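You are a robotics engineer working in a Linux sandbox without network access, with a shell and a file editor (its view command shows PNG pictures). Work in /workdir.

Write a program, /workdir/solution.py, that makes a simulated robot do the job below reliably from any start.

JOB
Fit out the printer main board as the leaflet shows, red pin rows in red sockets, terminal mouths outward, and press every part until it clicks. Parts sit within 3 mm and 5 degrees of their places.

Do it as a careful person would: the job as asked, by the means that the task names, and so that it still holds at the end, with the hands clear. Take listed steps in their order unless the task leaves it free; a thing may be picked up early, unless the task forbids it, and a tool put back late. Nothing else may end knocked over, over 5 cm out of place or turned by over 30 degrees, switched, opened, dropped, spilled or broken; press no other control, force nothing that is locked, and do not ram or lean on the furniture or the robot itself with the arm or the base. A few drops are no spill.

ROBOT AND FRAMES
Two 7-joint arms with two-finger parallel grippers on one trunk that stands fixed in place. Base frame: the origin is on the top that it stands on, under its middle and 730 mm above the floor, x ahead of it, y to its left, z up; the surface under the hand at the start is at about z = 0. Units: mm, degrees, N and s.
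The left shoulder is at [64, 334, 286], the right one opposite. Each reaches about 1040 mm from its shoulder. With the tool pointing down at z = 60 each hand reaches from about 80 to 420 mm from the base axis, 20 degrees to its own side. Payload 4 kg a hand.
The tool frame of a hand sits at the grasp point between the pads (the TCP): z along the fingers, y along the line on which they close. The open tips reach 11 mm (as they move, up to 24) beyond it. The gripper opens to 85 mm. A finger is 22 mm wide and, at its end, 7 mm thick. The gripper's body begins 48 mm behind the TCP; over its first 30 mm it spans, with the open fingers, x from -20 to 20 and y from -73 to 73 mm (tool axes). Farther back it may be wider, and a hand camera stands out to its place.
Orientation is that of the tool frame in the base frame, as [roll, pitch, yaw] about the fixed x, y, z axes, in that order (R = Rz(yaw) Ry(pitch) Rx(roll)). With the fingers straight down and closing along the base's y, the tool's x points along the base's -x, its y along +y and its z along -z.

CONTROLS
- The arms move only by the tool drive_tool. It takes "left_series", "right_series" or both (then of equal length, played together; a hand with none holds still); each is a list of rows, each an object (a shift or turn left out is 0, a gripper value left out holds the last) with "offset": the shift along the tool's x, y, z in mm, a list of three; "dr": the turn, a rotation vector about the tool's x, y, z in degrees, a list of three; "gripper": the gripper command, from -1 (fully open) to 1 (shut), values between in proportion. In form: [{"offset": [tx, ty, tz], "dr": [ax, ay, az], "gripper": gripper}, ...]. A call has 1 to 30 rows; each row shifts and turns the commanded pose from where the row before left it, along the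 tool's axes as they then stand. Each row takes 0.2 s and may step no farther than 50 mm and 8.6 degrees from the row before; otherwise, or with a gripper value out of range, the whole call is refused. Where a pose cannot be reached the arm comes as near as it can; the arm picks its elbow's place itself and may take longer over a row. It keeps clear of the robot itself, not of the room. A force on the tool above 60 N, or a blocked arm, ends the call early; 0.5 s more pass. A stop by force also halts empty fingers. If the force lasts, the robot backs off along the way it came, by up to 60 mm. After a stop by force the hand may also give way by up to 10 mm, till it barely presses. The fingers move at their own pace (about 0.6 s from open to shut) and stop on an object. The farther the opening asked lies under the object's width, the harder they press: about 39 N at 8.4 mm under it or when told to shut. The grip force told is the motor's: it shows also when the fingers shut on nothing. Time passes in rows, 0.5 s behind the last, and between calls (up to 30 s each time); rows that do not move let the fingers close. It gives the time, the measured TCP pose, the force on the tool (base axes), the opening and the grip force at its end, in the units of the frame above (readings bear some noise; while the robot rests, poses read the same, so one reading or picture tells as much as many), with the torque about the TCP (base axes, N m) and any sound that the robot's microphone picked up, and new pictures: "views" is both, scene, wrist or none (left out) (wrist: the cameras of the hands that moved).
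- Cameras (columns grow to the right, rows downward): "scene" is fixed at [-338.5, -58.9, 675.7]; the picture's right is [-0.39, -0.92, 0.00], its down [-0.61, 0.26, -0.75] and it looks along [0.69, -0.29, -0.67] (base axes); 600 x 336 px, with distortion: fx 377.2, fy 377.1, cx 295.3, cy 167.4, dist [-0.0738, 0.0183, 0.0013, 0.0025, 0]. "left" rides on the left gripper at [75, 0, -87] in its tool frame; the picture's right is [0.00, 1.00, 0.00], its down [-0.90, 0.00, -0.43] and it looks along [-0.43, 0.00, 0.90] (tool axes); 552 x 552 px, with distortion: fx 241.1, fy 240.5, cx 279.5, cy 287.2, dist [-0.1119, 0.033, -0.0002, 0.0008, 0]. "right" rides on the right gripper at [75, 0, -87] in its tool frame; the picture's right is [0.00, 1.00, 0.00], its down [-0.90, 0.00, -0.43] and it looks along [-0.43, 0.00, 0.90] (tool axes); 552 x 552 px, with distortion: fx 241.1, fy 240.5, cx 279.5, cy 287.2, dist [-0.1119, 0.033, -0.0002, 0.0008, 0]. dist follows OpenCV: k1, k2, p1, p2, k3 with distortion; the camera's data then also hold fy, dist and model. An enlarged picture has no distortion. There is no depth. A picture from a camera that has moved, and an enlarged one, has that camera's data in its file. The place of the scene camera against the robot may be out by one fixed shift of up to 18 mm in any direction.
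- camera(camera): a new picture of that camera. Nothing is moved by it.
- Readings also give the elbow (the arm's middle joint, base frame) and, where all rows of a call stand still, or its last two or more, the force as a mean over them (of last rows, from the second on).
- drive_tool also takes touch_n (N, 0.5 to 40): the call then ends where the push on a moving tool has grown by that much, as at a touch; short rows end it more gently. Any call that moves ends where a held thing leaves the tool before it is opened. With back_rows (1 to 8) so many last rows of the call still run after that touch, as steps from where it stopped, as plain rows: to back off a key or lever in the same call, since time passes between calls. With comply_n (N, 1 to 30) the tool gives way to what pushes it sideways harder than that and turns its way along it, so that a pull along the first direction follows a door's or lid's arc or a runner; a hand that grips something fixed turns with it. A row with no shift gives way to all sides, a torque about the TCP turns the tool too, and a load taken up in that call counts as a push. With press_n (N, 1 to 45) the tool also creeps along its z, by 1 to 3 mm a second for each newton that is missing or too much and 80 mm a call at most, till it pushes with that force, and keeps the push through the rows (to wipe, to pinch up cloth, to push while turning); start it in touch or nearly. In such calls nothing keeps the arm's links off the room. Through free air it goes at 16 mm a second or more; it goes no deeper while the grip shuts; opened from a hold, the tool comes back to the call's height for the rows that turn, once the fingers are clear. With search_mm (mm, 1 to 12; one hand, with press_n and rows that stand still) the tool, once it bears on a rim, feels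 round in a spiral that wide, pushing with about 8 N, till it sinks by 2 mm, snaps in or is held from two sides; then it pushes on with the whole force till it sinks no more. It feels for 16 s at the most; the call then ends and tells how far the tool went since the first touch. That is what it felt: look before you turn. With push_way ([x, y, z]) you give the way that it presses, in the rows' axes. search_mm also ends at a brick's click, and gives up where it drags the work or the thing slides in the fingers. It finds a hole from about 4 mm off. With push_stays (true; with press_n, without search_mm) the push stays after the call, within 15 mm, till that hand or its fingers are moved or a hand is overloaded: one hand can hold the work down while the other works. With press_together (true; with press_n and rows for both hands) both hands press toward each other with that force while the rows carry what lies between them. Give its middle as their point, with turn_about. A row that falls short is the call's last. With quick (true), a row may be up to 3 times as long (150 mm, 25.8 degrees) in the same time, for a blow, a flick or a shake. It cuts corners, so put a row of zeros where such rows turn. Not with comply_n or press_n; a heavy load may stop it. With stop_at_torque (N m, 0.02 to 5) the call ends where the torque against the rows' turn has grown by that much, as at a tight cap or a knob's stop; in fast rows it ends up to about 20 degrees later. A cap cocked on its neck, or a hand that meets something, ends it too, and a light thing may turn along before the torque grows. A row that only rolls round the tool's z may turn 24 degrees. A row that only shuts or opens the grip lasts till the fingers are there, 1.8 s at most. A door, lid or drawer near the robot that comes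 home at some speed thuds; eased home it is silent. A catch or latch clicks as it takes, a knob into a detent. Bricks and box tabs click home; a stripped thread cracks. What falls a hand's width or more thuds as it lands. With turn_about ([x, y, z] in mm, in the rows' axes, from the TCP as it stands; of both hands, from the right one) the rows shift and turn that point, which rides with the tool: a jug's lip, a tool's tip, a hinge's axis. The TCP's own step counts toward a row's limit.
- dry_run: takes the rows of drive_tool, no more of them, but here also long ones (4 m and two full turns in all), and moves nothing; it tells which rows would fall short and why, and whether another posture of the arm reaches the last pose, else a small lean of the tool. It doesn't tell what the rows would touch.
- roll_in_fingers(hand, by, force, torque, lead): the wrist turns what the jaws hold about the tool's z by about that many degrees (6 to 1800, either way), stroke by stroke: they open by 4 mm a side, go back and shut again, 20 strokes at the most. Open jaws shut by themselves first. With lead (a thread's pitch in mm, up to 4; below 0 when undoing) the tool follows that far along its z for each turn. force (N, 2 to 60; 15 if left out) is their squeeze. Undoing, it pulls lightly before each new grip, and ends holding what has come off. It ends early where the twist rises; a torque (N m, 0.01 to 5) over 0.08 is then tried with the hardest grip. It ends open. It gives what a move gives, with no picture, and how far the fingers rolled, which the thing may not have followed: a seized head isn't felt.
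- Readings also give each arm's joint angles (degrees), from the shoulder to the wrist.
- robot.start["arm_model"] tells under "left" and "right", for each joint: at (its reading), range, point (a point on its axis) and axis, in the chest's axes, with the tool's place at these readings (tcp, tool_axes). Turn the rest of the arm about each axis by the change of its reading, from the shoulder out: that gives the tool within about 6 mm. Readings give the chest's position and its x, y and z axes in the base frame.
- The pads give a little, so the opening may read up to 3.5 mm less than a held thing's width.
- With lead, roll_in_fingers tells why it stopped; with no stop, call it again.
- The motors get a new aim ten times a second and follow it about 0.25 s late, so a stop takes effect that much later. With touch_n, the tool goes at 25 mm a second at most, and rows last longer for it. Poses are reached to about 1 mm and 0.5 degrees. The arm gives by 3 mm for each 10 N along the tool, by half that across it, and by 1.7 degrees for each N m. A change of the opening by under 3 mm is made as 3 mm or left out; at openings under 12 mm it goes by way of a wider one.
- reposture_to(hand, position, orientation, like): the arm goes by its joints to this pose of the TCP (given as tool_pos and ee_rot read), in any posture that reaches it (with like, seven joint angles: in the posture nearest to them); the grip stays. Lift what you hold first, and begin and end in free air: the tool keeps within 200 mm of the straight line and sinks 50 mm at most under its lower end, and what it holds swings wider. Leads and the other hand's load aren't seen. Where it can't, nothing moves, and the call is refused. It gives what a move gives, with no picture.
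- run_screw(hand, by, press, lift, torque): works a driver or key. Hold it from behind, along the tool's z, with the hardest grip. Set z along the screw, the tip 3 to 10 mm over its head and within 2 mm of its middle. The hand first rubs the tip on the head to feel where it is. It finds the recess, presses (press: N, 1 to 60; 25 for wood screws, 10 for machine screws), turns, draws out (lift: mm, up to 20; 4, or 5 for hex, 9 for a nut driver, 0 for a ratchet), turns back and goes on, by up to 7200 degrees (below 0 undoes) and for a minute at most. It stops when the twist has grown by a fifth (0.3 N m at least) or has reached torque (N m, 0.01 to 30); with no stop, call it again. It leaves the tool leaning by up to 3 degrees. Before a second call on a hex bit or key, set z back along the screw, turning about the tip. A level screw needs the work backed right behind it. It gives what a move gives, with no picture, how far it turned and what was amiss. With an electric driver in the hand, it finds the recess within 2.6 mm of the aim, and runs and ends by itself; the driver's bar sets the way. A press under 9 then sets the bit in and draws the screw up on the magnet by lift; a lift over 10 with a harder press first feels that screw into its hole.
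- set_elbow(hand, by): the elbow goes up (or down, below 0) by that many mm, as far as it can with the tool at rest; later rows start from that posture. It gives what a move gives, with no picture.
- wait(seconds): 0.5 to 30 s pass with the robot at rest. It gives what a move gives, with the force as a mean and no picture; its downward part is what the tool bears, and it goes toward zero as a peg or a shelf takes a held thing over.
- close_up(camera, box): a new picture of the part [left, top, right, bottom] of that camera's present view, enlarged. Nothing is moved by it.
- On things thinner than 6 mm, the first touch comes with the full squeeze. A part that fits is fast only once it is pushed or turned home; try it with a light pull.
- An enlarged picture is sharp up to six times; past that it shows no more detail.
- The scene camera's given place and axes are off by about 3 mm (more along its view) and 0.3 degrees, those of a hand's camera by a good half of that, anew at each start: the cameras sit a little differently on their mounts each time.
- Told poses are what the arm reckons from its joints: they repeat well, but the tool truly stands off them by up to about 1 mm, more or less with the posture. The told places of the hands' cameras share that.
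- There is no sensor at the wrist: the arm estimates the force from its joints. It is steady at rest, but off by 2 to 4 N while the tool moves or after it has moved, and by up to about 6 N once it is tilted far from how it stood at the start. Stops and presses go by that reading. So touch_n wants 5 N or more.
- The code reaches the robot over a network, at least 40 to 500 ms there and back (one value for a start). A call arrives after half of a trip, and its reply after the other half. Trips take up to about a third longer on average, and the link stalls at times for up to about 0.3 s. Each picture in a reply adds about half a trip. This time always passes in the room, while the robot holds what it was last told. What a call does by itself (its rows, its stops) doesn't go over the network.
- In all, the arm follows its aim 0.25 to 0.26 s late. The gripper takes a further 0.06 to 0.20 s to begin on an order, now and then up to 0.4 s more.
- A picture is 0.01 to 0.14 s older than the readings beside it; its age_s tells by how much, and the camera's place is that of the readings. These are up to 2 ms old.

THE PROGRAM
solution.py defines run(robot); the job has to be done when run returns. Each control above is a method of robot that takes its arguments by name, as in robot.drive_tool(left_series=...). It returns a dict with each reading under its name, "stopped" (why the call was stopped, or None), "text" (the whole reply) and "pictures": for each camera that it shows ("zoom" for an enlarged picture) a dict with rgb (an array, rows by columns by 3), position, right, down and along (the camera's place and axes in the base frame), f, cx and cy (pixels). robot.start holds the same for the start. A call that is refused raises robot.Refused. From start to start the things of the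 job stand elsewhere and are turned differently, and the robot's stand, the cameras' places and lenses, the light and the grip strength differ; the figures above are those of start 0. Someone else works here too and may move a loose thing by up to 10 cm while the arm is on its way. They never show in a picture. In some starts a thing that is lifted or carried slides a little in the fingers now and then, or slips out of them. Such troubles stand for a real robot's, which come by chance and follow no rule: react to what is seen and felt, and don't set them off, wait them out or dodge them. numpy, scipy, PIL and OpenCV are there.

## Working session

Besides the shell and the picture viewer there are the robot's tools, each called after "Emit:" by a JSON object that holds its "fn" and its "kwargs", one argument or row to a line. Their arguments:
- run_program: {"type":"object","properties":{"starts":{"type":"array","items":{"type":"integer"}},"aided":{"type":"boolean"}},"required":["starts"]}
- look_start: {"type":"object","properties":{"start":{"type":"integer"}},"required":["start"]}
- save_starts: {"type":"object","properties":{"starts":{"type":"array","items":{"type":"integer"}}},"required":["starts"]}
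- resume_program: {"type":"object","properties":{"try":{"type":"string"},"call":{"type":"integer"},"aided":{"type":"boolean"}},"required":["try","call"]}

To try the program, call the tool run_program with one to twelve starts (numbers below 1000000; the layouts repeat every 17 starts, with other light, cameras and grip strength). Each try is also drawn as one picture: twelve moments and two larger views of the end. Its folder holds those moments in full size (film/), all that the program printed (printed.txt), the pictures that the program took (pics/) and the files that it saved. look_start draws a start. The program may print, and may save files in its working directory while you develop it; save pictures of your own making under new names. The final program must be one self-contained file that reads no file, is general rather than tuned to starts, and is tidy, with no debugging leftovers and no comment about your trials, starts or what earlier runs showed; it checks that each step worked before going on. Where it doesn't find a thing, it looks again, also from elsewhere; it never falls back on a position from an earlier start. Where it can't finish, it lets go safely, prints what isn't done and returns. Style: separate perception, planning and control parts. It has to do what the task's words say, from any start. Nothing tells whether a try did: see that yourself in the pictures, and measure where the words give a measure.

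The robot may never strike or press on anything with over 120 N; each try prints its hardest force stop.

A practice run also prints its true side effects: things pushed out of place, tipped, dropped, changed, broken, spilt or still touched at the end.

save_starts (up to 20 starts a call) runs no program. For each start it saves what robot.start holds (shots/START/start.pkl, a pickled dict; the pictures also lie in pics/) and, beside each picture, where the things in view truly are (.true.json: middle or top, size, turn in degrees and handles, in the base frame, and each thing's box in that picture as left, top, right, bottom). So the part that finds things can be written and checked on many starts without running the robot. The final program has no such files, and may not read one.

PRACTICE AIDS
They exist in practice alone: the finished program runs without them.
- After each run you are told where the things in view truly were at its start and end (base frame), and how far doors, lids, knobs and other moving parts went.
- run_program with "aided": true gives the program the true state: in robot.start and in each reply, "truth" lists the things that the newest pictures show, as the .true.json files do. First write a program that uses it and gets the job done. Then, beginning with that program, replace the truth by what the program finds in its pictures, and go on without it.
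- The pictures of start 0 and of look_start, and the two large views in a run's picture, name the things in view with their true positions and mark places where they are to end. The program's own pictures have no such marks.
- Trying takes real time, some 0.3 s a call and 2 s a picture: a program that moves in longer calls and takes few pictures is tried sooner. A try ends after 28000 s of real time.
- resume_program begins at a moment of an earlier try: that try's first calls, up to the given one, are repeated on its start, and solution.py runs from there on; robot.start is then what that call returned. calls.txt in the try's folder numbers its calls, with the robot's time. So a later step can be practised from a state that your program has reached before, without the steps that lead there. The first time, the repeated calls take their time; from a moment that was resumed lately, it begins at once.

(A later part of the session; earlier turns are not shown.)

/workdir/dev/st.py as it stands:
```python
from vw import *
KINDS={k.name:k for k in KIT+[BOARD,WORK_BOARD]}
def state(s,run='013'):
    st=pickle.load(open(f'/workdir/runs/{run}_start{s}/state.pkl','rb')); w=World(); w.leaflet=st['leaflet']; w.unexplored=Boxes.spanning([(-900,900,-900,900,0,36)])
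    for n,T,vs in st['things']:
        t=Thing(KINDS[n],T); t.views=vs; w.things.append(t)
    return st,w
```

```bash
cd /workdir/dev && sed -n 925,1066p ../runs/025_start66/trace.txt | grep -v "close_up" | cut -c1-230
```

```text
    {'taken': ''}
  # leaflet 0.83 ref 1.00
  # PLAN red fuse red fuse t87 l w19 s30 57>-29 board c13.2 [180.  21.  14.] 0s
560 t1432.2 r5503 reposture l   -> p[ 149.6 -105.5  120. ] F[-0.3  0.1  0.3] gap 25.9 
561 t1435.8 r5515 reposture l   -> p[155.1 -97.7  75.4] F[ 0.1 -0.8  2.4] gap 25.9 
    {'5.81 times; it has an f, cx and cy of its own': ''}
  # track red fuse m 0.98 s 0.80  step [0.13, -0.29, -0.48] [-1.3, 0.1, -0.5] err [-1.3   1.55  0.07] tilt 85/87 pre [-0.88  1.82  0.17] tilt 87/87
563 t1437.7 r5522 drive_too l 1 rows [0.83 0.4  0.61] g[] {'touch_n': 9.0} -> p[153.5 -98.7  75.5] F[-0.9 -0.2  1.5] gap 25.9 
564 t1440.9 r5533 drive_too l 11 rows [-32.88   0.38  22.77] g[] {'touch_n': 9.0} -> p[154.1 -99.2  34.8] F[-0.4 -0.7  2.6] gap 25.9 
565 t1442.4 r5540 drive_too l 1 rows [0 0 0] g[1.0]  -> p[154.1 -99.2  34.8] F[-0.4 -0.7  3.1] gap 19.3 
566 t1444.3 r5547 drive_too l 5 rows [ 32.61  -0.37 -22.58] g[]  -> p[154.3 -98.8  74.9] F[ 0.1 -3.3  2.2] gap 19.3 
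567 t1446.6 r5557 reposture l   -> p[ 181.1 -135.2  119.9] F[ 0.1 -1.8  2.6] gap 19.3 
568 t1454.0 r5585 reposture l   -> p[ 258.6 -244.5  119.7] F[ 0.1 -1.7  2.5] gap 19.3 
569 t1455.3 r5592 reposture l   -> p[ 259.  -244.1   82.7] F[ 0.2 -0.8  2.9] gap 19.3 
    {'3.15 times; it has an f, cx and cy of its own': ''}
  # track main board m 0.71 s 0.42  step [-0.22, -0.98, -0.31] [-0.5, 0.3, 0.0] err [-0.56  0.54 -1.81] tilt 0/0 pre [ 0.02  0.99 -1.5 ] tilt 1/0
  # track red fuse m 0.92 s 0.82  step [0.32, -0.14, -0.08] [1.3, -0.1, 0.1] err [-0.86  1.56 -0.65] tilt 2/2 pre [-0.83  2.02 -0.57] tilt 1/2
571 t1457.6 r5604 drive_too l 1 rows [ 0.34 -0.3   1.05] g[] {'touch_n': 9.0} -> p[ 257.5 -244.2   80.9] F[ 0.3 -0.1  2.4] gap 19.3 
572 t1459.1 r5612 drive_too l 3 rows [6.01 0.07 9.69] g[] {'touch_n': 9.0} -> p[ 258.4 -243.6   69.9] F[ 1.2 -1.8  3.1] gap 19.3 
573 t1463.5 r5633 drive_too l 26 rows [13.49  0.16 21.76] g[] {'touch_n': 6.0} -> p[ 258.9 -244.    57.4] F[ 1.1 -2.2  5. ] gap 19.3 stopped in row 17 (left hand): the force on the tool changed by as much as was asked; the command
    {'stopped in row 17 (left hand)': "the force on the tool changed by as much as was asked; the commanded pose now lies on the row's line, as far along as the tool got"}
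574 t1465.1 r5640 drive_too l 3 rows [2.63 0.03 4.25] g[]  -> p[ 259.1 -244.    57.1] F[ 0.   1.1 12. ] gap 19.3 
575 t1466.7 r5649 drive_too l 3 rows [ 2.99 -0.74  4.04] g[]  -> p[ 259.5 -244.1   56.3] F[ 0.   2.3 17.8] gap 19.3 
576 t1468.1 r5656 drive_too l 3 rows [ 3.05 -0.95  3.69] g[]  -> p[ 259.5 -244.    56.1] F[ 0.3  3.5 22.9] gap 19.3 
577 t1469.5 r5663 drive_too l 2 rows [ 2.4  -1.11  2.1 ] g[]  -> p[ 259.4 -243.8   54.2] F[ 0.5 -0.6 22.8] gap 19.3 
578 t1471.5 r5675 drive_too l 5 rows [ -8.87   3.11 -11.67] g[]  -> p[ 259.3 -243.8   54.6] F[ 1.1 -4.1  3.9] gap 19.3 
    {'2.96 times; it has an f, cx and cy of its own': ''}
  # track main board m 0.65 s 0.29  step [-0.28, 0.18, 0.27] [0.0, 0.2, 0.1] err [-0.59  0.78 -1.55] tilt 0/0 pre [-0.56  0.54 -1.81] tilt 0/0
  # track red fuse m 0.25 s 0.32 FAIL step [-0.39, 1.05, -0.06] [1.9, -0.1, -0.2] err [-0.81  2.07 -1.2 ] tilt 1/1 pre [-1.04  1.26 -1.12] tilt 1/1
  # SETBACK the red fuse is not in the fingers as it should be
580 t1474.4 r5689 drive_too l 4 rows [-14.84  -0.18 -23.95] g[]  -> p[ 259.  -243.4   82.8] F[ 0.3 -2.3 -2.5] gap 19.3 
581 t1475.5 r5693 drive_too l 1 rows [0 0 0] g[1.0]  -> p[ 258.8 -243.5   82.2] F[ 0.2 -2.4 -2.4] gap 19.3 
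582 t1476.8 r5699 reposture l   -> p[ 259.1 -243.8  119.8] F[ 1.9 -1.2 -1.6] gap 19.3 
583 t1484.3 r5732 reposture l   -> p[ 181.1 -134.4  119.7] F[-0.5 -2.4 -0.4] gap 19.3 
584 t1486.6 r5745 reposture l   -> p[155.1 -98.   74.4] F[ 0.5 -3.   2.9] gap 19.3 
585 t1487.8 r5750 drive_too l 1 rows [0.   0.   0.01] g[] {'touch_n': 9.0} -> p[155.3 -98.2  74.6] F[ 0.6 -3.2  2.9] gap 19.3 
586 t1490.3 r5762 drive_too l 9 rows [-28.39   0.    18.72] g[] {'touch_n': 9.0} -> p[155.7 -98.1  56.2] F[-0.4 -2.7  3.6] gap 19.3 stopped in row 8 (left hand): the force on the tool changed by as much as was asked; the commanded
    {'stopped in row 8 (left hand)': "the force on the tool changed by as much as was asked; the commanded pose now lies on the row's line, as far along as the tool got"}
587 t1491.6 r5769 drive_too l 1 rows [0 0 0] g[0.38]  -> p[155.3 -97.9  56.1] F[-1.2 -2.7  2.5] gap 25.9 
588 t1493.1 r5773 drive_too l 3 rows [ 15.63   0.   -10.3 ] g[]  -> p[155.  -97.5  75. ] F[-0.5 -1.3  2.1] gap 25.9 
  # SETBACK the red fuse is not in the fingers as it should be
589 t1493.1 r5775 camera l   -> p[155.  -97.5  75. ] F[-0.5 -1.3  2.1] gap 25.9 
    {'taken': ''}
  # leaflet 0.84 ref 1.00
590 t1497.8 r5787 reposture l   -> p[195.8 -60.6 185.4] F[-1.5 -2.2  1.7] gap 25.9 
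    {'2.02 times; it has an f, cx and cy of its own': ''}
592 t1497.8 r5791 camera l   -> p[195.8 -60.6 185.4] F[-1.5 -2.2  1.7] gap 25.9 
    {'taken': ''}
  # leaflet 0.83 ref 1.00
593 t1503.1 r5801 reposture l   -> p[233.  -18.4  88.7] F[ 0.6 -1.2  2.1] gap 25.9 
    {'3.50 times; it has an f, cx and cy of its own': ''}
595 t1506.4 r5810 reposture l   -> p[ 128.6 -123.3  114.5] F[ 0.9 -1.3  1.6] gap 25.9 
    {'5.92 times; it has an f, cx and cy of its own': ''}
  # rec red fuse 2 [177.  37.  16.] m 0.80 s 0.41 True err [ 0.26  2.89 -9.05] tilt 3/180
597 t1515.1 r5835 reposture l   -> p[ 172.1 -125.6  135.2] F[ 0.  -0.7  2.4] gap 25.9 
598 t1521.5 r5849 reposture l   -> p[103.7 -67.3 114.8] F[ 1.2 -1.7  0.9] gap 25.9 
599 t1523.9 r5855 reposture l   -> p[ 161.9 -104.8   81.7] F[-0.1 -1.9  1.7] gap 25.9 
    {'4.93 times; it has an f, cx and cy of its own': ''}
  # rec red fuse 3 [176.  40.  13.] m 0.73 s 0.51 True err [-0.45  1.66 -1.57] tilt 179/180
601 t1523.9 r5876 camera l   -> p[ 161.9 -104.8   81.7] F[-0.1 -1.9  1.7] gap 25.9 
    {'taken': ''}
  # leaflet 0.83 ref 1.00
  # PLAN red fuse red fuse t179 l w19 s158 -22>59 [572 -75] c32.3 [177.  39.  20.] 1s
602 t1535.3 r5888 reposture l   -> p[165.6 -86.7  79.4] F[-1.1 -2.   2.8] gap 25.9 
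    {'5.93 times; it has an f, cx and cy of its own': ''}
  # track red fuse m 0.99 s 0.72  step [0.31, 0.47, -0.02] [-0.3, -0.1, -0.0] err [-0.64  1.1  -1.55] tilt 180/180 pre [-0.45  1.66 -1.57] tilt 179/180
604 t1537.0 r5893 drive_too l 1 rows [-0.4   0.36  0.21] g[] {'touch_n': 9.0} -> p[165.6 -86.8  79.1] F[-0.9 -2.   3. ] gap 25.9 
605 t1540.3 r5899 drive_too l 11 rows [15.2   0.06 37.  ] g[] {'touch_n': 9.0} -> p[165.5 -87.5  38.9] F[ 0.  -0.4  1.4] gap 25.9 
606 t1541.8 r5903 drive_too l 1 rows [0 0 0] g[1.0]  -> p[165.4 -87.6  38.8] F[ 0.2 -0.6  1.4] gap 18.4 
607 t1544.0 r5910 drive_too l 6 rows [-15.22  -0.06 -37.06] g[]  -> p[165.5 -87.2  79.3] F[ 0.4 -0.4  1.8] gap 18.4 
608 t1546.0 r5916 reposture l   -> p[ 211.2 -178.1  119.9] F[-0.1 -0.9  2. ] gap 18.4 
609 t1549.3 r5927 reposture l   -> p[ 303.  -360.2  119.3] F[-0.7  1.4  2. ] gap 18.4 
610 t1551.3 r5934 reposture l   -> p[ 349.  -451.7   75.5] F[-1.3  0.1  2.8] gap 18.4 
    {'5.86 times; it has an f, cx and cy of its own': ''}
  # track red fuse m 0.94 s 0.65  step [0.24, -0.34, 0.22] [-2.8, 0.3, -0.4] err [-0.48  0.19 -0.64] tilt 101/99 pre [-0.27  0.47 -0.49] tilt 99/99
612 t1553.3 r5940 drive_too l 1 rows [-0.04 -0.01  0.06] g[] {'touch_n': 9.0} -> p[ 348.8 -451.5   75.5] F[-1.7  0.1  2.9] gap 18.4 
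613 t1556.1 r5949 drive_too l 9 rows [-29.11   0.    17.56] g[] {'touch_n': 9.0} -> p[ 349.1 -452.7   41.4] F[-0.8  0.   3.2] gap 18.4 
614 t1559.5 r5961 drive_too l 14 rows [-11.99   0.     7.23] g[] {'touch_n': 6.0} -> p[ 349. -452.   34.] F[-1.6  1.2  4.5] gap 18.4 stopped in row 13 (left hand): the force on the tool changed by as much as was asked; the command
    {'stopped in row 13 (left hand)': "the force on the tool changed by as much as was asked; the commanded pose now lies on the row's line, as far along as the tool got"}
615 t1561.3 r5967 drive_too l 1 rows [0 0 0] g[0.4]  -> p[ 348.9 -452.    33.9] F[-1.5  0.1  3.5] gap 25.2 
616 t1563.5 r5973 drive_too l 6 rows [ 35.52   0.   -21.43] g[]  -> p[ 349.1 -451.7   75.2] F[-2.2  1.5  2.9] gap 25.2 
    {'5.78 times; it has an f, cx and cy of its own': ''}
  # track red fuse m 0.98 s 0.75  step [-0.1, -0.1, -0.95] [-1.6, -0.5, -0.1] err [ 0.49  0.75 -0.05] tilt 88/87 pre [ 0.64 -0.19  0.17] tilt 87/87
618 t1563.5 r5977 camera l   -> p[ 349.1 -451.7   75.2] F[-2.2  1.5  2.9] gap 25.2 
    {'taken': ''}
  # leaflet 0.81 ref 1.00
  # PLAN red fuse red fuse t87 r w19 s23 64>-22 board c12.8 [579. -79.  14.] 0s
619 t1570.6 r5994 reposture l   -> p[275.3  -1.3 280.9] F[ 0.7 -0.9  2.4] gap 25.2 
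620 t1575.8 r6005 reposture l   -> p[294.6  14.4 302. ] F[ 0.6 -0.2  3. ] gap 25.2 
621 t1578.7 r6014 reposture l   -> p[250.4 149.4 349.5] F[ 1.3 -0.9  2.3] gap 25.2 
622 t1584.8 r6030 reposture r   -> p[ 333.5 -642.1  291. ] F[-1.3 -4.4 -0.9] gap 26.8 
623 t1590.6 r6046 reposture r   -> p[ 130.7 -593.3  244.1] F[-0.1  0.8 -0.4] gap 26.8 
624 t1594.9 r6057 reposture r   -> p[ 361.  -486.4   72.6] F[ 0.1  2.8 -0.2] gap 26.8 
625 t1596.0 r6059 drive_too r 1 rows [0 0 0] g[0.41]  -> p[ 360.7 -486.3   73. ] F[0.6 2.8 0. ] gap 26.8 
    {'5.79 times; it has an f, cx and cy of its own': ''}
  # track red fuse m 0.99 s 0.95  step [-0.18, 0.26, 0.56] [1.1, 0.1, 0.2] err [0.84 0.28 0.12] tilt 86/87 pre [0.49 0.75 0.17] tilt 87/87
627 t1597.8 r6066 drive_too r 1 rows [ 0.19 -0.04 -0.33] g[] {'touch_n': 9.0} -> p[ 361.1 -486.4   73.6] F[0.8 2.6 0.5] gap 26.8 
628 t1601.0 r6075 drive_too r 11 rows [-35.65  -0.12  18.15] g[] {'touch_n': 9.0} -> p[ 361.3 -486.9   33.4] F[ 1.2  2.3 -0.4] gap 26.8 
629 t1602.4 r6081 drive_too r 1 rows [0 0 0] g[1.0]  -> p[ 361.2 -486.8   33.7] F[ 1.4  2.1 -0.1] gap 19.3 
630 t1604.4 r6089 drive_too r 5 rows [ 35.33   0.12 -17.98] g[]  -> p[ 360.7 -486.8   74. ] F[0.9 1.  0.5] gap 19.3 
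631 t1608.3 r6108 reposture r   -> p[ 308.8 -365.7   89.9] F[ 0.9  2.2 -1.2] gap 19.3 
632 t1613.7 r6135 reposture r   -> p[ 257.  -245.2   84.3] F[-0.1  0.8 -0.5] gap 19.3 
    {'3.17 times; it has an f, cx and cy of its own': ''}
  # track main board m 0.00 s 0.00 FAIL step [-0.42, -1.9, 0.22] [-0.5, 0.1, -1.6] err [ 137.01 -100.15  -12.33] tilt 1/13 pre [138.41 -99.22 -12.55] tilt 0/13
  # SETBACK the main board is not where it was
634 t1615.7 r6145 drive_too r 1 rows [0 0 0] g[1.0]  -> p[ 256.9 -245.2   84.3] F[ 0.   0.9 -0.7] gap 19.3 
635 t1621.0 r6170 reposture r   -> p[ 308.5 -366.1   89.8] F[-0.3  1.8 -0.8] gap 19.3 
636 t1625.1 r6188 reposture r   -> p[ 361.1 -486.5   72.4] F[0.7 1.1 1.4] gap 19.3 
637 t1626.2 r6193 drive_too r 1 rows [-0.    0.    0.01] g[] {'touch_n': 9.0} -> p[ 361.2 -486.4   72.6] F[0.8 1.4 1.4] gap 19.3 
638 t1629.0 r6204 drive_too r 9 rows [-30.59  -0.    14.85] g[] {'touch_n': 9.0} -> p[ 360.6 -486.2   38.8] F[0.5 0.8 0.5] gap 19.3 
639 t1631.6 r6217 drive_too r 14 rows [-12.59   0.     6.12] g[] {'touch_n': 6.0} -> p[ 360.8 -486.2   33.6] F[0.  1.4 2.5] gap 19.3 stopped in row 9 (right hand): the force on the tool changed by as much as was asked; the command
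    {'stopped in row 9 (right hand)': "the force on the tool changed by as much as was asked; the commanded pose now lies on the row's line, as far along as the tool got"}
640 t1632.9 r6224 drive_too r 1 rows [0 0 0] g[0.38]  -> p[ 360.8 -486.4   33.5] F[0.2 1.4 2. ] gap 25.9 
641 t1634.9 r6229 drive_too r 5 rows [ 35.35   0.   -17.17] g[]  -> p[ 360.6 -485.9   73.3] F[ 0.6  1.8 -0.7] gap 25.9 
  # SETBACK the main board is not where it was
642 t1634.9 r6231 camera l   -> p[250.6 149.4 349.6] F[ 1.1 -0.6  2.1] gap 25.2 
    {'taken': ''}
  # leaflet 0.78 ref 1.00
643 t1639.7 r6245 reposture r   -> p[ 281.8 -324.4  211.7] F[0.9 0.7 0. ] gap 25.9 
    {'1.80 times; it has an f, cx and cy of its own': ''}
645 t1646.5 r6264 reposture r   -> p[ 275.1 -195.   175. ] F[ 0.5 -0.6 -0.6] gap 25.9 
    {'1.54 times; it has an f, cx and cy of its own': ''}
647 t1650.6 r6276 reposture r   -> p[ 326.5 -230.4  134.3] F[-0.2 -0.9 -0.7] gap 25.9 
    {'1.37 times; it has an f, cx and cy of its own': ''}
  # SHIFTED m 0.53 s 0.15 err [  14.5  -206.74  -10.57] tilt 10/13 pre err [138.41 -99.22 -12.55] tilt 0/13
  # rec main board 3 [360.  10.  37.] m 0.63 s 0.02 True err [ 145.73 -108.04   -8.01] tilt 76/13
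  # SETBACK the main board does not show
```

```bash
cd /workdir/dev && export OMP_NUM_THREADS=1 && cat kp.py && python3 kp.py 025 66 570:red 579:red 579:main
```

```text
from st import *
def keep(run,s):
    f=open(glob.glob(f'/workdir/runs/*{run}_start{s}/keep.pkl')[-1],'rb'); out=[]
    def fat(v): v.rgb=cv2.imdecode(v.rgb,1); return v
    while True:
        try: x=list(pickle.load(f))
        except (EOFError,pickle.UnpicklingError): return out
        if x[1]=='track': fat(x[4])
        if x[1]=='rec': [fat(v) for v in x[4]]
        out.append(x)
def planworld(x):
    w=World(); w.leaflet=x[4]; w.unexplored=Boxes.spanning([(-900,900,-900,900,0,36)])
    for n,T,seat in [y for y in x[3] if y[0] in KINDS]:
        t=Thing(KINDS[n],T); t.seat=None if seat is None else STEPS[seat]; w.things.append(t)
    return w,STEPS[x[2]]
def tile(ims,cols,size=500):
    ims=[cv2.resize(i,(size,size),interpolation=cv2.INTER_AREA) for i in ims]; ims+=[np.zeros_like(ims[0])]*(-len(ims)%cols)
    cv2.imwrite('/workdir/dev/o.png',np.vstack([np.hstack(ims[i:i+cols]) for i in range(0,len(ims),cols)]))
def crop(im,v,p,r,zoom=2):
    c=v.project(p)*zoom; h=int(r*v.scale(p)*zoom); return cv2.getRectSubPix(im,(2*h,2*h),(float(c[0]),float(c[1])))
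if __name__=='__main__':
    # kp.py run start n[:kindprefix] ... 
    K=keep(sys.argv[1],sys.argv[2]); ims=[]
    for a in sys.argv[3:]:
        n,_,k=a.partition(':'); raw=k.endswith('!'); k=k.rstrip('!')
        for x in K:
            if x[0]!=int(n) or x[1]=='plan' or not x[2].startswith(k): continue
            kind=KINDS[x[2]]; pose=x[-3]
            for v in [x[4]] if x[1]=='track' else x[4]:
                im=show(kind.shape,moved(pose,9999*Z*raw),v,3); im=crop(im,v,apply(pose,kind.shape.middle),min(kind.shape.radius*1.2+8,60),3)
                im=cv2.resize(im,(500,500),interpolation=cv2.INTER_AREA); cv2.putText(im,'%s %s'%(n,x[2]),(4,16),0,0.55,(255,255,0),2); ims.append(im)
            break
    tile(ims,3 if len(ims)!=4 else 2)
```

```bash
cd /workdir && cat src/25_fit.py
```

```text
# ======================================================================
# Perception: the pose of a known shape
# ======================================================================

WORTH = {BLACK: (1, 1.2), GREY: (0.1, 0.6), WHITE: (0.2, 1)}     # of a pixel that has, or lacks, such a common colour


def nudged(T, step, about):
    """The pose T, shifted by step[:3] and turned by the rotation vector step[3:] about a point."""
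    R = Rotation.from_rotvec(step[3:]).as_matrix()
    return frame(R, step[:3] + about - R @ about) @ T


class Evidence:
    """For each pixel of a view near a place, how much it speaks for each colour of a shape."""

    def __init__(self, view, shape, place, others=Boxes()):
        self.view, self.shape = view, shape
        self.scale = float(view.scale(place))
        self.grain = max(1.0, self.scale * shape.radius / 50)
        self.corner = view.project(place) - 100 * self.grain
        grid = (self.corner + np.stack(np.meshgrid(np.arange(201), np.arange(201)), -1) * self.grain).astype(np.float32)
        rgb = cv2.remap(cv2.GaussianBlur(view.smooth, (0, 0), self.grain / 3), grid, None, cv2.INTER_LINEAR)
        hidden = view.covered(view.fingers + others)
        known = cv2.remap((~hidden).astype(np.uint8), grid, None, cv2.INTER_NEAREST) > 0
        known[[0, -1]] = known[:, [0, -1]] = False
        self.weights = np.zeros((WHITE + 1, 201, 201), np.float32)
        self.likeness = np.zeros((WHITE + 1, 201, 201), np.float32)
        for colour in set(shape.colours):
            like = likeness(rgb, colour)
            for_it, against = WORTH.get(colour, (2, 2))
            self.likeness[colour] = np.where(known, like, np.nan)
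            self.weights[colour] = known * (like * for_it - (1 - like) * against)

    def blurred(self, millimetres):
        sigma = millimetres * self.scale / self.grain
        return np.array([cv2.GaussianBlur(w, (0, 0), sigma) if w.any() else w for w in self.weights])

    def patch(self, colour, place, radius):
        """The pixel in the middle of a colour's patch of about a radius near a place, and the patch's area."""
        like, cells = np.nan_to_num(self.likeness[colour]), np.stack(np.meshgrid(np.arange(201), np.arange(201)), -1)
        middle, cell = (self.view.project(place) - self.corner) / self.grain, self.grain / self.scale
        for _ in range(8):
            mass = like * (np.linalg.norm(cells - middle, axis=2) * cell < radius) + 1e-9
            middle = np.tensordot(mass, cells, 2) / mass.sum()
        return self.corner + middle * self.grain, mass.sum() * cell ** 2

    def showing(self, rotations, places):
        """How large each point of the shape's skin shows, for many rotations and places."""
        _, areas, _, shows = self.shape.skin
        toward = (unit(self.view.eye - places)[..., None, :] @ rotations)[:, 0].astype(np.float32)
        return np.maximum(toward @ areas.T.astype(np.float32), 0) * shows[np.argmax(toward @ DIRECTIONS.T, axis=1)]

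    def scores(self, weights, rotations, places):
        """How well the shape explains the view, for many rotations and places of its middle."""
        points, _, colours, _ = self.shape.skin
        view, seen = self.view, self.showing(rotations, places)
        R = (view.pose[:3, :3].T @ rotations).astype(np.float32)
        middle = view.local(places).astype(np.float32)
        p = R @ (points - self.shape.middle).T.astype(np.float32) + middle[..., None]
        scale = np.float32(view.f) / np.maximum(p[:, 2], 10)
        u, v = (np.clip((p[:, i] * scale + np.float32(view.centre[i] - self.corner[i])) / np.float32(self.grain) + 0.5,
                        0, 200).astype(np.int32) for i in (0, 1))
        return np.sum(weights.ravel()[(colours * 201 + v) * 201 + u] * seen * scale ** 2, axis=1) / self.scale ** 2

    def verdict(self, T, blockers):
        """The exact score of one pose, and the share of its visible surface that has the right colour."""
        cells = np.stack(np.meshgrid(np.arange(201), np.arange(201)), -1).reshape(-1, 2)
        pixels = self.corner + cells * self.grain
        near = np.linalg.norm(pixels - self.view.project(apply(T, self.shape.middle)), axis=1)
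        some = near < self.shape.radius * self.scale * 1.1
        cells, rays = cells[some], self.view.rays(pixels[some])
        ranges, colours = self.shape.first_hits(apply(inverse(T), self.view.eye), rays @ T[:3, :3])
        hit = colours != OPEN
        if len(blockers):
            hit[hit] = blockers.entries(self.view.eye, rays[hit]).min(axis=1) > ranges[hit] - 0.8
        index = colours[hit], cells[hit, 1], cells[hit, 0]
        like = self.likeness[index]
        like = like[np.isfinite(like)]
        return self.weights[index].sum() * (self.grain / self.scale) ** 2, like.mean() if len(like) > 30 else np.nan


def centred_on(colour, shape, evidence, rotations, place):
    """For each rotation, where the shape's middle is if its colour makes the patch that is seen near a place."""
    points, _, colours, _ = shape.skin
    own = points[colours == colour] - shape.middle
    radius = 1.1 * np.linalg.norm(own - own.mean(axis=0), axis=1).max()
    A, b = np.eye(3) * 0.01, np.tile(place * 0.01, (len(rotations), 1))
    for e in evidence:
        pixel, area = e.patch(colour, place, radius)
        if area > 6:
            seen = e.showing(rotations, place)[:, colours == colour] + 1e-6
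            offsets = (rotations @ (seen @ own / seen.sum(axis=1, keepdims=True))[..., None])[..., 0]
            across = np.eye(3) - np.outer(*[e.view.rays(pixel)] * 2)
            A, b = A + across, b + (e.view.eye - offsets) @ across
    return b @ np.linalg.inv(A)


def scored(evidence, weights, R, p):
    """How well a shape explains all views, for many rotations and places of its middle."""
    return np.concatenate([sum(e.scores(w, R[i:i + 600], p[i:i + 600]) for e, w in zip(evidence, weights))
                           for i in range(0, len(R), 600)])


def distinct(kind, R, p, score, count, degrees):
    """The best of some rotations and places that differ from each other."""
    kept, left = [], np.argsort(-score)
    while len(kept) < count and len(left):
        kept.append(left[0])
        nearness = np.einsum("nij,kij->nk", R[left], R[left[0]] @ np.array(kind.alike)).max(axis=1)
        apart = np.linalg.norm(p[left] - p[left[0]], axis=1) > kind.shape.radius / 3
        left = left[(nearness < 1 + 2 * np.cos(np.radians(degrees))) | apart]
    return R[kept], p[kept], score[kept]


def placed(kind, evidence, rotations, place):
    """Some rotations, each with the places of the middle that the kind's colours suggest, and their scores."""
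    R = np.tile(rotations, (len(kind.marks), 1, 1))
    p = np.concatenate([centred_on(colour, kind.shape, evidence, rotations, place) for colour in kind.marks])
    return R, p, scored(evidence, [e.blurred(kind.shape.radius / 10) for e in evidence], R, p)


def resting_poses(kind, evidence, place):
    """The few poses of a thing that lies on one of its sides which explain the views' colours best."""
    rotations = np.concatenate([UPRIGHT @ aligning(rest, Z) for rest in kind.rests])
    R, p, _ = distinct(kind, *placed(kind, evidence, rotations, place), 10, 25)
    return [frame(r, middle - r @ kind.shape.middle) for r, middle in zip(R, p)]


def rough_poses(kind, evidence, place):
    """The few poses of a thing that lies in any way which explain the views' colours best."""
    random, shape = np.random.default_rng(2), kind.shape
    size, slack = shape.radius, 0.9 + shape.radius / 22
    R, p, score = placed(kind, evidence, kind.ways, place)
    for count, apart, blur, rounds in ((48, 17, size / 14, ((slack, 7), (slack / 2, 7), (slack / 3, 5))),
                                       (14, 20, size / 30, ((0.8, 5), (0.5, 4), (0.4, 3), (0.3, 2), (0.2, 1.5)))):
        R, p, score = distinct(kind, R, p, score, count, apart)
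        weights, tries, rows = [e.blurred(blur) for e in evidence], 40, np.arange(len(R))
        for step, degrees in rounds:
            shifts = random.normal(0, step, (len(R), tries, 3))
            spins = random.normal(0, np.radians(degrees), (len(R), tries, 3))
            shifts[:, 0] = spins[:, 0] = 0

            def varied(shifts, spins):
                turned = Rotation.from_rotvec(spins.reshape(-1, 3)).as_matrix().reshape(len(R), -1, 3, 3) @ R[:, None]
                places = p[:, None] + shifts
                scores = scored(evidence, weights, turned.reshape(-1, 3, 3), places.reshape(-1, 3))
                return turned, places, scores.reshape(len(R), -1)

            order = np.argsort(-varied(shifts, spins)[2], axis=1)
            picks = [[a[rows[:, None], order[:, :n]].mean(axis=1) for n in (1, 3, 8)] for a in (shifts, spins)]
            turned, places, scores = varied(*(np.stack(pick, axis=1) for pick in picks))
            best = scores.argmax(axis=1)
            R, p, score = turned[rows, best], places[rows, best], scores[rows, best]
    R, p, score = distinct(kind, R, p, score, 5, 15)
    return [frame(r, middle - r @ shape.middle) for r, middle in zip(R, p)]


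class Outline:
    """The edges of a shape that should show in a view, and where they are found."""

    def __init__(self, shape, T, view, reach, blockers):
        eye = apply(inverse(T), view.eye)
        points = apply(T, shape.edge_points)
        pixels = view.project(points)
        along = (view.project(points + 0.1 * shape.edge_ways @ T[:3, :3].T) - pixels) * 10
        sight = shape.edge_probes - eye
        distance = np.linalg.norm(sight, axis=1)
        i = np.nonzero(view.inside(pixels, 6) & (np.linalg.norm(along, axis=1) > 0.25 * view.scale(points)))[0]
        i = i[shape.first_hits(eye, unit(sight[i]))[0] > distance[i]]
        if len(blockers):
            i = i[blockers.entries(view.eye, unit(points[i] - view.eye)).min(axis=1) > distance[i] - 0.8]
        self.expected, self.view = len(i), view
        self.points, self.weights = np.zeros((0, 3)), np.zeros(0)
        if not len(i):
            return
        pixels, along = pixels[i], unit(along[i])
        across = along[:, ::-1] * (1, -1)
        sides = [shape.first_hits(eye, view.rays(pixels + way * across) @ T[:3, :3])[1] for way in (-1.5, 1.5)]
        weights = np.where(sides[0] == sides[1], 0.3, 1.0)
        weights *= np.where((sides[0] == GOLD) | (sides[1] == GOLD), 0.2 if reach < 1 else 0.01, 1)
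        offsets, quality = self.search(view.smooth, pixels, along, across, sides, weights,
                                       max(reach * float(np.median(view.scale(points[i]))), 1.5))
        self.expected = weights.sum()
        found = quality > 0
        self.points, self.across = shape.edge_points[i[found]], across[found]
        self.pixels, self.weights = (pixels + offsets[:, None] * across)[found], (weights * quality)[found]

    @staticmethod
    def search(picture, pixels, along, across, sides, weights, reach):
        """For each edge point, the offset of the step in colour that fits it best, and how well."""
        steps = np.arange(-np.ceil(reach) - 2.5, np.ceil(reach) + 2.6, 0.5)
        line = pixels[:, None] + steps[:, None] * across[:, None]
        profile = sum(cv2.remap(picture, (line + k * along[:, None]).astype(np.float32), None, cv2.INTER_LINEAR,
                                borderMode=cv2.BORDER_REPLICATE) for k in (-1.5, 0, 1.5)) / 3
        root = np.sqrt(profile + 0.05)
        slope = np.linalg.norm(root[:, 4:] - root[:, :-4], axis=2)[:, 1:-1]
        middle = slope[:, 1:-1]
        quality = (middle >= slope[:, 2:]) * (middle > slope[:, :-2]) * ramp(middle, 0.055, 0.07)
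        ends = profile[:, :-8], profile[:, 8:]
        for own, other, here, there in ((*sides, *ends), (*sides[::-1], *ends[::-1])):
            for colour in set(own) - {OPEN}:
                rows = own == colour
                doubt = 0.1 if colour in HUES and colour != GREEN else 0.4
                quality[rows] *= doubt + (1 - doubt) * likeness(here[rows], colour)
                rows &= (other != colour) & (colour in HUES)
                if rows.any():
                    quality[rows] *= 1 - 0.7 * likeness(there[rows], colour)
        worth, steps = quality * np.sqrt(middle), steps[4:-4]
        shifts = np.array(list(itertools.product(np.linspace(-reach, reach, 13), repeat=2)))
        near = np.max(worth[:, None] * np.exp(-((steps - steps[:, None]) / max(reach / 4, 0.7)) ** 2), axis=2)
        columns = np.clip(np.round((across @ shifts.T - steps[0]) * 2), 0, len(steps) - 1).astype(int)
        votes = weights @ np.take_along_axis(near, columns, axis=1)
        common = across @ shifts[np.argmax(votes * np.exp(-np.sum(shifts ** 2, axis=1) / (3 * reach) ** 2))]
        best = np.argmax(worth * np.exp(-((steps - common[:, None]) / max(reach * 0.7, 1.5)) ** 2), axis=1)
        rows = np.arange(len(best))
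        a, b, c = (slope[rows, best + k] for k in range(3))
        return steps[best] + np.clip(0.25 * (a - c) / np.minimum(a - 2 * b + c, -1e-9), -0.3, 0.3), quality[rows, best]

    def misfit(self, T):
        """The points at a pose, their misses in mm, and the ways in which these grow."""
        view, points = self.view, apply(T, self.points)
        local = view.local(points)
        misses = np.sum((view.project(points) - self.pixels) * self.across, axis=1) * local[:, 2] / view.f
        depthwise = -np.sum(self.across * local[:, :2], axis=1) / local[:, 2]
        return points, misses, np.column_stack([self.across, depthwise]) @ view.pose[:3, :3].T

    def equations(self, T, about, tolerance):
        """Normal equations for a small step of the pose about a point."""
        if len(self.points) < 4:
            return np.zeros((6, 6)), np.zeros(6)
        points, misses, ways = self.misfit(T)
        blur = np.hypot(0.05, 0.4 / np.median(self.view.scale(points)))
        weights = self.weights / (1 + (misses / max(tolerance, blur)) ** 2) ** 2
        weights *= min(1.0, 20 / weights.sum()) / blur ** 2
        J = np.hstack([ways, np.cross(points - about, ways)])
        return J.T @ (J * weights[:, None]), -J.T @ (misses * weights)

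    def support(self, T):
        """The share of the expected edges that is found in place."""
        if len(self.points) < 4:
            return 0.0
        points, misses, _ = self.misfit(T)
        limit = np.hypot(0.2, 1.2 / self.view.scale(points))
        return float(np.sum(self.weights / (1 + (misses / limit) ** 4)) / self.expected)


def weight_of(millimetres, degrees):
    """The 6 x 6 weight of a step of a pose that is known to so much along and about each axis."""
    return np.diag(np.concatenate([np.broadcast_to(millimetres, 3), np.radians(np.broadcast_to(degrees, 3))]) ** -2.0)


def step_between(Ta, Tb, point):
    """The step from one pose to another about a point that rides with them."""
    return np.concatenate([apply(Tb, point) - apply(Ta, point),
                           Rotation.from_matrix(Tb[:3, :3] @ Ta[:3, :3].T).as_rotvec()])


def view_weight(view, place, radius, astray):
    """How far one view can be trusted at best: its place may be astray, and a thing's size tells little of its range."""
    spread = np.linalg.inv(weight_of(astray, np.hypot(0.12, 6 / radius)))
    spread[:3, :3] += np.outer(*[(place - view.eye) * 0.2 / radius] * 2)
    return np.linalg.inv(spread)


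class Fit:
    """A pose fitted to the edges in some views, with its weight and the share of the edges that agree.

    Each view may see the thing a small step off the common pose. A prior is a pose with the weight of a step
    away from it.
    """

    def __init__(self, shape, T, views, reaches=(1.2, 0.7, 0.4), blockers=Boxes(), prior=None):
        about = apply(T, shape.middle)
        trusts = [view_weight(view, about, shape.radius, 0.2 if len(views) == 1 else 0.5) for view in views]
        asides, seeming = np.zeros((len(views), 6)), [T] * len(views)
        for reach in reaches:
            outlines = [Outline(shape, own, view, reach, view.fingers + blockers) for view, own in zip(views, seeming)]
            for tolerance in (reach, reach / 2, reach / 3):
                H, g = map(np.array, zip(*(outline.equations(own, about, tolerance) for outline, own in zip(outlines, seeming))))
                g = g[..., None] + H @ asides[..., None]
                loose = np.linalg.inv(H + trusts)
                self.weight = A = np.sum(H - H @ loose @ H, axis=0)
                b = np.sum(g - H @ loose @ g, axis=0)[:, 0]
                if prior is not None:
                    A, b = A + prior[1], b + prior[1] @ step_between(T, prior[0], shape.middle)
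                step = np.linalg.solve(A + weight_of(4 * reach, np.degrees(4 * reach / shape.radius)), b)
                T, asides = nudged(T, step, about), (loose @ (g - H @ step[:, None]))[..., 0]
                about = apply(T, shape.middle)
                seeming = [nudged(T, aside, about) for aside in asides]
        expected = [outline.expected for outline in outlines]
        found = [outline.support(own) for outline, own in zip(outlines, seeming)]
        self.pose, self.support = T, float(np.dot(found, expected) / max(sum(expected), 8))


def mount_error(shape, views, fits):
    """How a hand's camera sits off its told place, from the poses that one thing seems to have in its views."""
    seeming = [view.told @ inverse(view.pose) @ fit.pose for view, fit in zip(views, fits)]
    middle = apply(seeming[0], shape.middle)
    A, b = np.zeros((12, 12)), np.zeros(12)
    A[:6, :6], A[6:, 6:] = weight_of(50, 20), weight_of(1.7, 0.2)
    for view, fit, T in zip(views, fits, seeming):
        R, weight = view.pose[:3, :3], fit.weight * ramp(fit.support, 0.25, 0.15)
        J = np.hstack([np.eye(6), -np.block([[R, np.cross(R.T, middle - view.eye).T], [np.zeros((3, 3)), R]])])
        A, b = A + J.T @ weight @ J, b + J.T @ weight @ step_between(seeming[0], T, shape.middle)
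    return nudged(np.eye(4), np.linalg.solve(A, b)[6:], np.zeros(3))
```

View /workdir/dev/o.png

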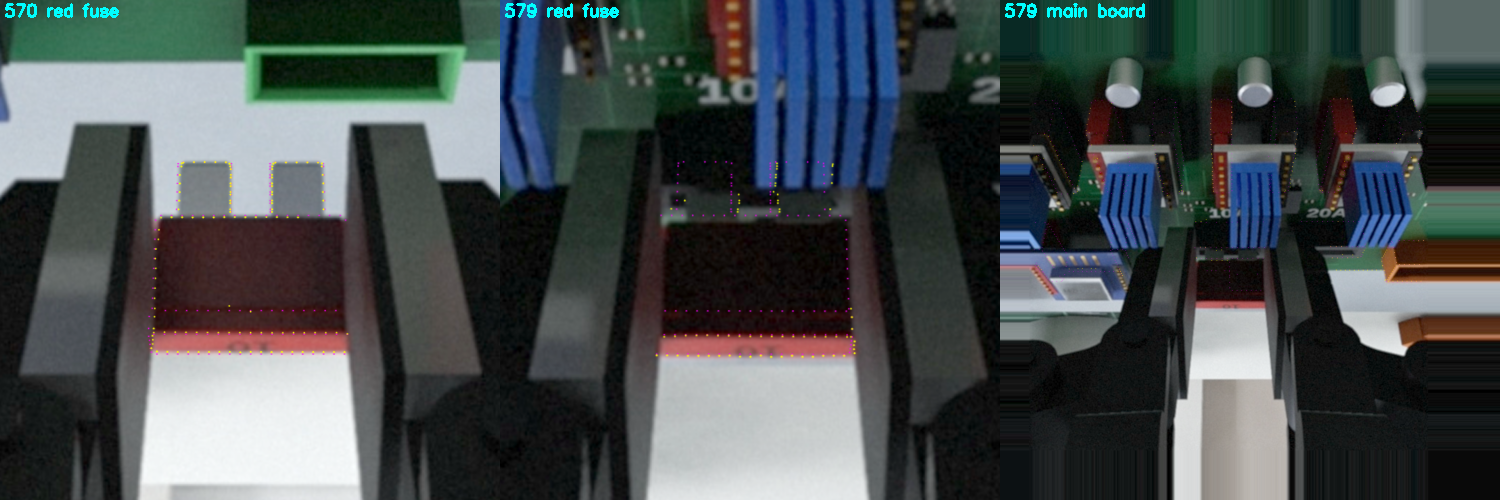

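```bash
cd /workdir && cat src/20_view.py && sed -n 1,175p src/27_find.py
```

```text
# ======================================================================
# Perception: pictures and colours
# ======================================================================

# colour: hue, its spread, least saturation, least brightness
HUES = {RED: (0, 11, 0.32, 0.07), ORANGE: (23.5, 11.5, 0.28, 0.08), YELLOW: (50, 11, 0.36, 0.20),
        GOLD: (42, 14, 0.33, 0.08), LIME: (125, 16, 0.28, 0.07), GREEN: (137, 25, 0.17, 0.04),
        BLUE: (218, 15, 0.50, 0.08), NAVY: (225, 16, 0.31, 0.08)}


def ramp(value, middle, width):
    return np.clip((value - middle) / width + 0.5, 0, 1)


class View:
    """A picture without distortion, with the pose of the camera that took it."""

    def __init__(self, picture):
        self.rgb, self.f, self.centre = picture["rgb"], float(picture["f"]), np.array([picture["cx"], picture["cy"]], float)
        axes = np.stack([picture["right"], picture["down"], picture["along"]], axis=1)
        self.pose = frame(Rotation.from_matrix(axes).as_matrix(), picture["position"])
        self.arms = Boxes()         # all of the robot that may show

    @property
    def eye(self):
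        return self.pose[:3, 3]

    def local(self, points):
        return (np.asarray(points, float) - self.eye) @ self.pose[:3, :3]

    def project(self, points):
        p = self.local(points)
        return self.centre + self.f * p[..., :2] / np.maximum(p[..., 2:], 1e-3)

    def rays(self, pixels):
        xy = (np.asarray(pixels, float) - self.centre) / self.f
        return unit(np.concatenate([xy, np.ones(xy.shape[:-1] + (1,))], axis=-1) @ self.pose[:3, :3].T)

    def on_level(self, pixels, z):
        """Where the pixels' rays meet the level z."""
        rays = self.rays(pixels)
        return self.eye + rays * ((z - self.eye[2]) / np.minimum(rays[..., 2:], -1e-3))

    def inside(self, pixels, border=0):
        rows, columns = self.rgb.shape[:2]
        u, v = pixels[..., 0], pixels[..., 1]
        return (u >= border) & (v >= border) & (u <= columns - 1 - border) & (v <= rows - 1 - border)

    def scale(self, point):
        """Pixels to the millimetre at a point."""
        return self.f / self.local(point)[..., 2]

    def covered(self, boxes):
        """Mask of the pixels that boxes in front of the camera cover."""
        rows, columns = self.rgb.shape[:2]
        pixels = np.stack(np.meshgrid(np.arange(1, columns, 3), np.arange(1, rows, 3)), axis=-1)
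        rays = self.rays(pixels.reshape(-1, 2))
        mask = np.zeros(len(rays), bool)
        for i, (middle, half) in enumerate(zip(boxes.middle - self.eye, boxes.half)):
            toward = np.nonzero((rays @ middle) ** 2 >= middle @ middle - half @ half)[0]
            mask[toward] |= np.isfinite(boxes[[i]].entries(self.eye, rays[toward])[:, 0])
        return cv2.resize(mask.reshape(pixels.shape[:2]).astype(np.uint8), (columns, rows), interpolation=cv2.INTER_NEAREST) > 0

    def smooth(self):
        """The picture with less grain, and with its light parts at a standard brightness."""
        picture = cv2.GaussianBlur(self.rgb.astype(np.float32) / 255, (0, 0), 0.7)
        return picture * np.float32(np.clip(0.75 / np.percentile(picture[::4, ::4].max(axis=2), 80), 0.85, 1.5))

    def sample(self, picture, points):
        """A picture's values where points in space show, and whether they show in it at all."""
        pixels = self.project(points)
        shown = self.inside(pixels) & (self.local(points)[..., 2] > 10)
        u, v = np.moveaxis(np.where(shown[..., None], pixels + 0.5, 0).astype(int), -1, 0)
        return picture[v, u], shown


class HandView(View):
    """A view from a hand's camera, whose told pose is corrected for how the camera sits on its mount."""

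    def __init__(self, picture, mount_error, opening, hand=None):
        super().__init__(picture)
        self.hand, self.told, self.tool = hand, self.pose, self.pose @ inverse(CAMERA_MOUNT)
        self.arms = self.fingers = finger_boxes(opening).grown(0.4).at(self.tool)
        self.correct(mount_error)

    def correct(self, mount_error):
        self.pose = self.told @ mount_error


def undistorted(picture):
    lens = np.array([[picture["f"], 0, picture["cx"]], [0, picture["f"], picture["cy"]], [0, 0, 1]], float)
    return {**picture, "rgb": cv2.undistort(picture["rgb"], lens, np.array(picture["dist"], float))}


def likeness(rgb, colour):
    """From 0 to 1, how much each pixel looks like a colour."""
    hsv = cv2.cvtColor(np.ascontiguousarray(rgb, np.float32).reshape(-1, 1, 3), cv2.COLOR_RGB2HSV)
    hue, saturation, value = np.moveaxis(hsv.reshape(np.shape(rgb)), -1, 0)
    if colour in HUES:
        middle, spread, pale, dark = HUES[colour]
        if colour in (ORANGE, YELLOW):
            hue = hue - 20 * (np.minimum(value, 0.82) - 0.65)       # these turn yellower in bright light
        off = np.abs((hue - middle + 180) % 360 - 180)
        return ramp(-off, -spread, 6) * ramp(saturation, pale, 0.16) * ramp(value, dark, dark)
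    if colour == BLACK:
        return ramp(-value, -0.40, 0.16) * ramp(-saturation * value, -0.09, 0.06)
    return ramp(-saturation, -0.24, 0.12) * ramp(value, 0.3 if colour == GREY else 0.42, 0.2)




class Sighting:
    """A thing of a kind at a fitted pose, judged by its colours and its edges."""

    def __init__(self, kind, fit, evidence, blockers=Boxes()):
        self.kind, self.pose, self.support = kind, fit.pose, fit.support
        scores, shares = np.array([e.verdict(fit.pose, blockers) for e in evidence]).T
        self.score = scores.sum()
        self.match = float(np.mean(shares[np.isfinite(shares)])) if np.isfinite(shares).any() else 0.0
        self.merit = max(self.score, 1) * fit.support ** 1.5
        self.clear = True           # whether its front has been told from its back

    @property
    def credible(self):
        return self.match > 0.6 and self.support > 0.38

    @property
    def sure(self):
        return self.match > 0.65 and self.support > 0.56

    @property
    def as_expected(self):
        """Less proof is needed for a thing that is where it should be."""
        return self.support > 0.18 and self.match > 0.2 and self.match + self.support > 0.68


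def votes_for_front(kind, T, views, blockers):
    """By how many votes some views have a thing's mouths on the side that its pose gives, and not on the opposite one."""
    votes = 0
    for view, (side, pose) in itertools.product(views, ((1, T), (-1, T @ half_turn(Z))) if kind.front is not None else ()):
        points = apply(pose, kind.front)
        sight = (points - view.eye).reshape(-1, 3)
        rgb, shown = view.sample(view.smooth, points)
        ranges = (view.fingers + blockers).entries(view.eye, unit(sight)).min(axis=1)
        shown &= (ranges > np.linalg.norm(sight, axis=1) - 0.8).reshape(2, -1)
        facing = pose[:3, 1] @ unit(sight.mean(axis=0))
        if facing > 0.12 and shown.mean(axis=1).min() > 0.3:
            within, beside = (np.median(chroma[some]) for chroma, some in zip(np.ptp(rgb, axis=2), shown))
            if beside > 0.13:
                votes += side * (2 if within < 0.45 * beside else -1 if within > 0.75 * beside and facing > 0.35 else 0)
    return votes


def recognise(kind, views, place, others=Boxes()):
    """The best sighting of a kind of thing near a place; other things are neither it nor see-through."""
    shape = kind.shape
    evidence = [Evidence(view, shape, place, others.grown(0.5)) for view in views]
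    reaches = (min(shape.radius / 5, 5), min(shape.radius / 7, 3), 1.5, 1, 0.6, 0.4)

    def sighted(T):
        return Sighting(kind, Fit(shape, T, views, reaches, others), evidence)

    def best_of(poses, *earlier):
        return max([*map(sighted, poses), *earlier], key=lambda sighting: sighting.merit)

    best = best_of(rough_poses(kind, evidence, place))
    if best.match > 0.55 and not best.sure:
        best = best_of(resting_poses(kind, evidence, place), best)
    for degrees in (25, 15):
        if best.match > 0.55 and best.support > 0.25 and not best.sure:
            middle = apply(best.pose, shape.middle)
            best = best_of([nudged(best.pose, np.append(np.zeros(3), np.radians(degrees) * axis), middle)
                            for axis in spread_directions(10)], best)
    best = best_of([best.pose @ twin for twin in kind.twins], best)
    if kind.front is not None:
        votes = votes_for_front(kind, best.pose, views, others)
        best = sighted(best.pose @ half_turn(Z)) if votes < 0 else best
        best.clear = votes != 0
    return best


def track(kind, T, view, axes, sway, others, steps=None):
    """A thing as one view shows it near the pose T, from which it may have slid and turned in a plane.

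    The plane's normal is the last of the axes. The sway is how far the thing is commonly off along each of them, by
    how many degrees it tips out of the plane, and by how many it turns in it. The more it is to have moved, the
    more proof that takes. A thing that cannot slide about is looked for only at some steps along the axes.
    """
    shape, middle = kind.shape, apply(T, kind.shape.middle)
    evidence = Evidence(view, shape, middle)

    def sighted(start, millimetres, degrees):
        both = np.kron(np.eye(2), axes)
        prior = T, both @ weight_of(millimetres, (sway[3], sway[3], degrees)) @ both.T
        return Sighting(kind, Fit(shape, start, [view], (2.2, 1.3, 0.7, 0.4), others, prior), [evidence], others)

    def searched(degrees, spins):
        slides = np.array(list(itertools.product(*[np.linspace(-1, 1, 13)] * 2, spins)))
        R = Rotation.from_rotvec(np.outer(slides[:, 2] * min(9 / shape.radius, 0.6), axes[:, 2])).as_matrix()
        places = middle + 9 * slides[:, :2] @ axes[:, :2].T
        scores = scored([evidence], [evidence.blurred(0.9)], R @ T[:3, :3], places)
        i = np.argmax(scores - 0.1 * np.abs(scores.max()) * np.sum(slides ** 2, axis=1))
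        return sighted(frame(R[i]) @ moved(T, places[i] @ R[i] - middle), (4, 4, sway[2]), degrees)

    if steps is not None:
        return max((sighted(moved(T, axes @ step), sway[:3], sway[4]) for step in steps),
                   key=lambda sighting: sighting.support * sighting.match)
    near = sighted(T, sway[:3], sway[4])
    still = np.linalg.norm(apply(near.pose, shape.middle) - middle) < 1.2
    if still and near.sure:
        return near
    doubt = 1.5 if still else 1.0
    options = [(near, 1), (searched(sway[4], [0]), doubt), (searched(20, np.linspace(-1, 1, 11)), 1.4 * doubt)]
    return max((option for option in options if option[0] is near or option[0].credible),
               key=lambda option: option[0].merit / option[1])[0]


def find_shifted(kind, T, views, riders):
    """A large flat thing, with some boxes that ride on it, which has slid and turned from the pose T, maybe onto another level."""
    shape = kind.shape
    evidence = [Evidence(view, shape, apply(T, shape.middle)) for view in views]

    def best_near(T, reach, step, degrees):
        steps = np.arange(-reach, reach + step / 2, step)
        grid = np.array(list(itertools.product(steps, steps, np.linspace(-degrees, degrees, 13))))
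        R, places = turns(2, np.radians(grid[:, 2])) @ T[:3, :3], apply(T, shape.middle) + grid * (1, 1, 0)
        i = np.argmax(scored(evidence, [e.blurred(0.85 * step) for e in evidence], R, places))
        return frame(R[i], places[i] - R[i] @ shape.middle)

    starts = [T] + [frame(aligning(T[:3, 2], Z) @ T[:3, :3], (*T[:2, 3], level)) for level in (0, WORK_BOARD_SIZE[2])]
    poses = [best_near(best_near(start, reach, 6, 24), 7.2, 1.2, 5) for start in starts for reach in (36, 120)]
    return max((Sighting(kind, Fit(shape, T, views, (3, 2, 1, 0.6, 0.4), riders.at(T)), evidence, riders.at(T)) for T in poses),
               key=lambda sighting: sighting.merit)


def lined_up(shape, T, view, reach, others=Boxes()):
    """The pose T, shifted across a view to where the shape's colours fit best."""
    middle = apply(T, shape.middle)
    evidence = Evidence(view, shape, middle, others)
    steps = np.linspace(-reach, reach, 21)
    shifts = np.array(list(itertools.product(steps, steps))) @ aligning(Z, middle - view.eye)[:, :2].T
    scores = evidence.scores(evidence.blurred(reach / 8), np.tile(T[:3, :3], (len(shifts), 1, 1)), middle + shifts)
    return moved(T, shifts[np.argmax(scores)])


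def calibrate(views, T):
    """From views of the main board by one hand, that camera's mount error and the board's pose."""
    shape, error = BOARD.shape, np.eye(4)
    for reach in (8, 3):
        fits = [Fit(shape, lined_up(shape, T, view, reach), [view], (3, 2, 1, 0.6, 0.4),
                    prior=(T, weight_of(5, (1, 1, 2)))) for view in views]
        error = mount_error(shape, views, fits)
        for view in views:
            view.correct(error)
        joint = Fit(shape, T, views, (3, 1.5, 0.8, 0.4))
        T = joint.pose
    return error, joint


# ======================================================================
# Perception: the bench as a whole
# ======================================================================

def find_work_board(views):
    """The pose whose outline follows the work board's wooden rim best, and the share of it that does."""
    length, width, height = WORK_BOARD_SIZE
    u, v = np.meshgrid(np.arange(-80, 800.0), np.arange(-300, 330.0))
    total, count = np.zeros(u.shape, np.float32), np.zeros(u.shape, np.float32)
    for view in views:
        red, green, blue = np.moveaxis(view.smooth, -1, 0)
        warmth = (red - blue) / (red + green + blue + 0.1)
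        warmth = np.maximum(warmth, np.median(warmth[green > 0.5]) - 0.01)
        rim = np.minimum(cv2.morphologyEx(warmth, cv2.MORPH_TOPHAT, np.ones((11, 11))) / 0.04, 1)
        values, shown = view.sample(rim, on_bench(u, v, height - 1))
        shown &= ~view.sample(view.covered(view.arms), on_bench(u, v, height))[0]
        total, count = total + values * shown, count + shown
    rim = total / np.maximum(count, 1)
    along, across = np.linspace(-0.5, 0.5, 60) * length, np.linspace(-0.5, 0.5, 40) * width
    outline = np.array([(x, side * width / 2) for x in along for side in (-1, 1)]
                       + [(side * length / 2, y) for y in across for side in (-1, 1)])
    best = np.array([350, 10, 0.0])
    for blur, reach, degrees in ((2.5, np.arange(-120, 121, 4), np.arange(-20, 20.1, 1)),
                                 (1.2, np.arange(-5, 5.1, 0.5), np.arange(-1, 1.01, 0.1))):
        picture, found = cv2.GaussianBlur(rim, (0, 0), blur), []
```

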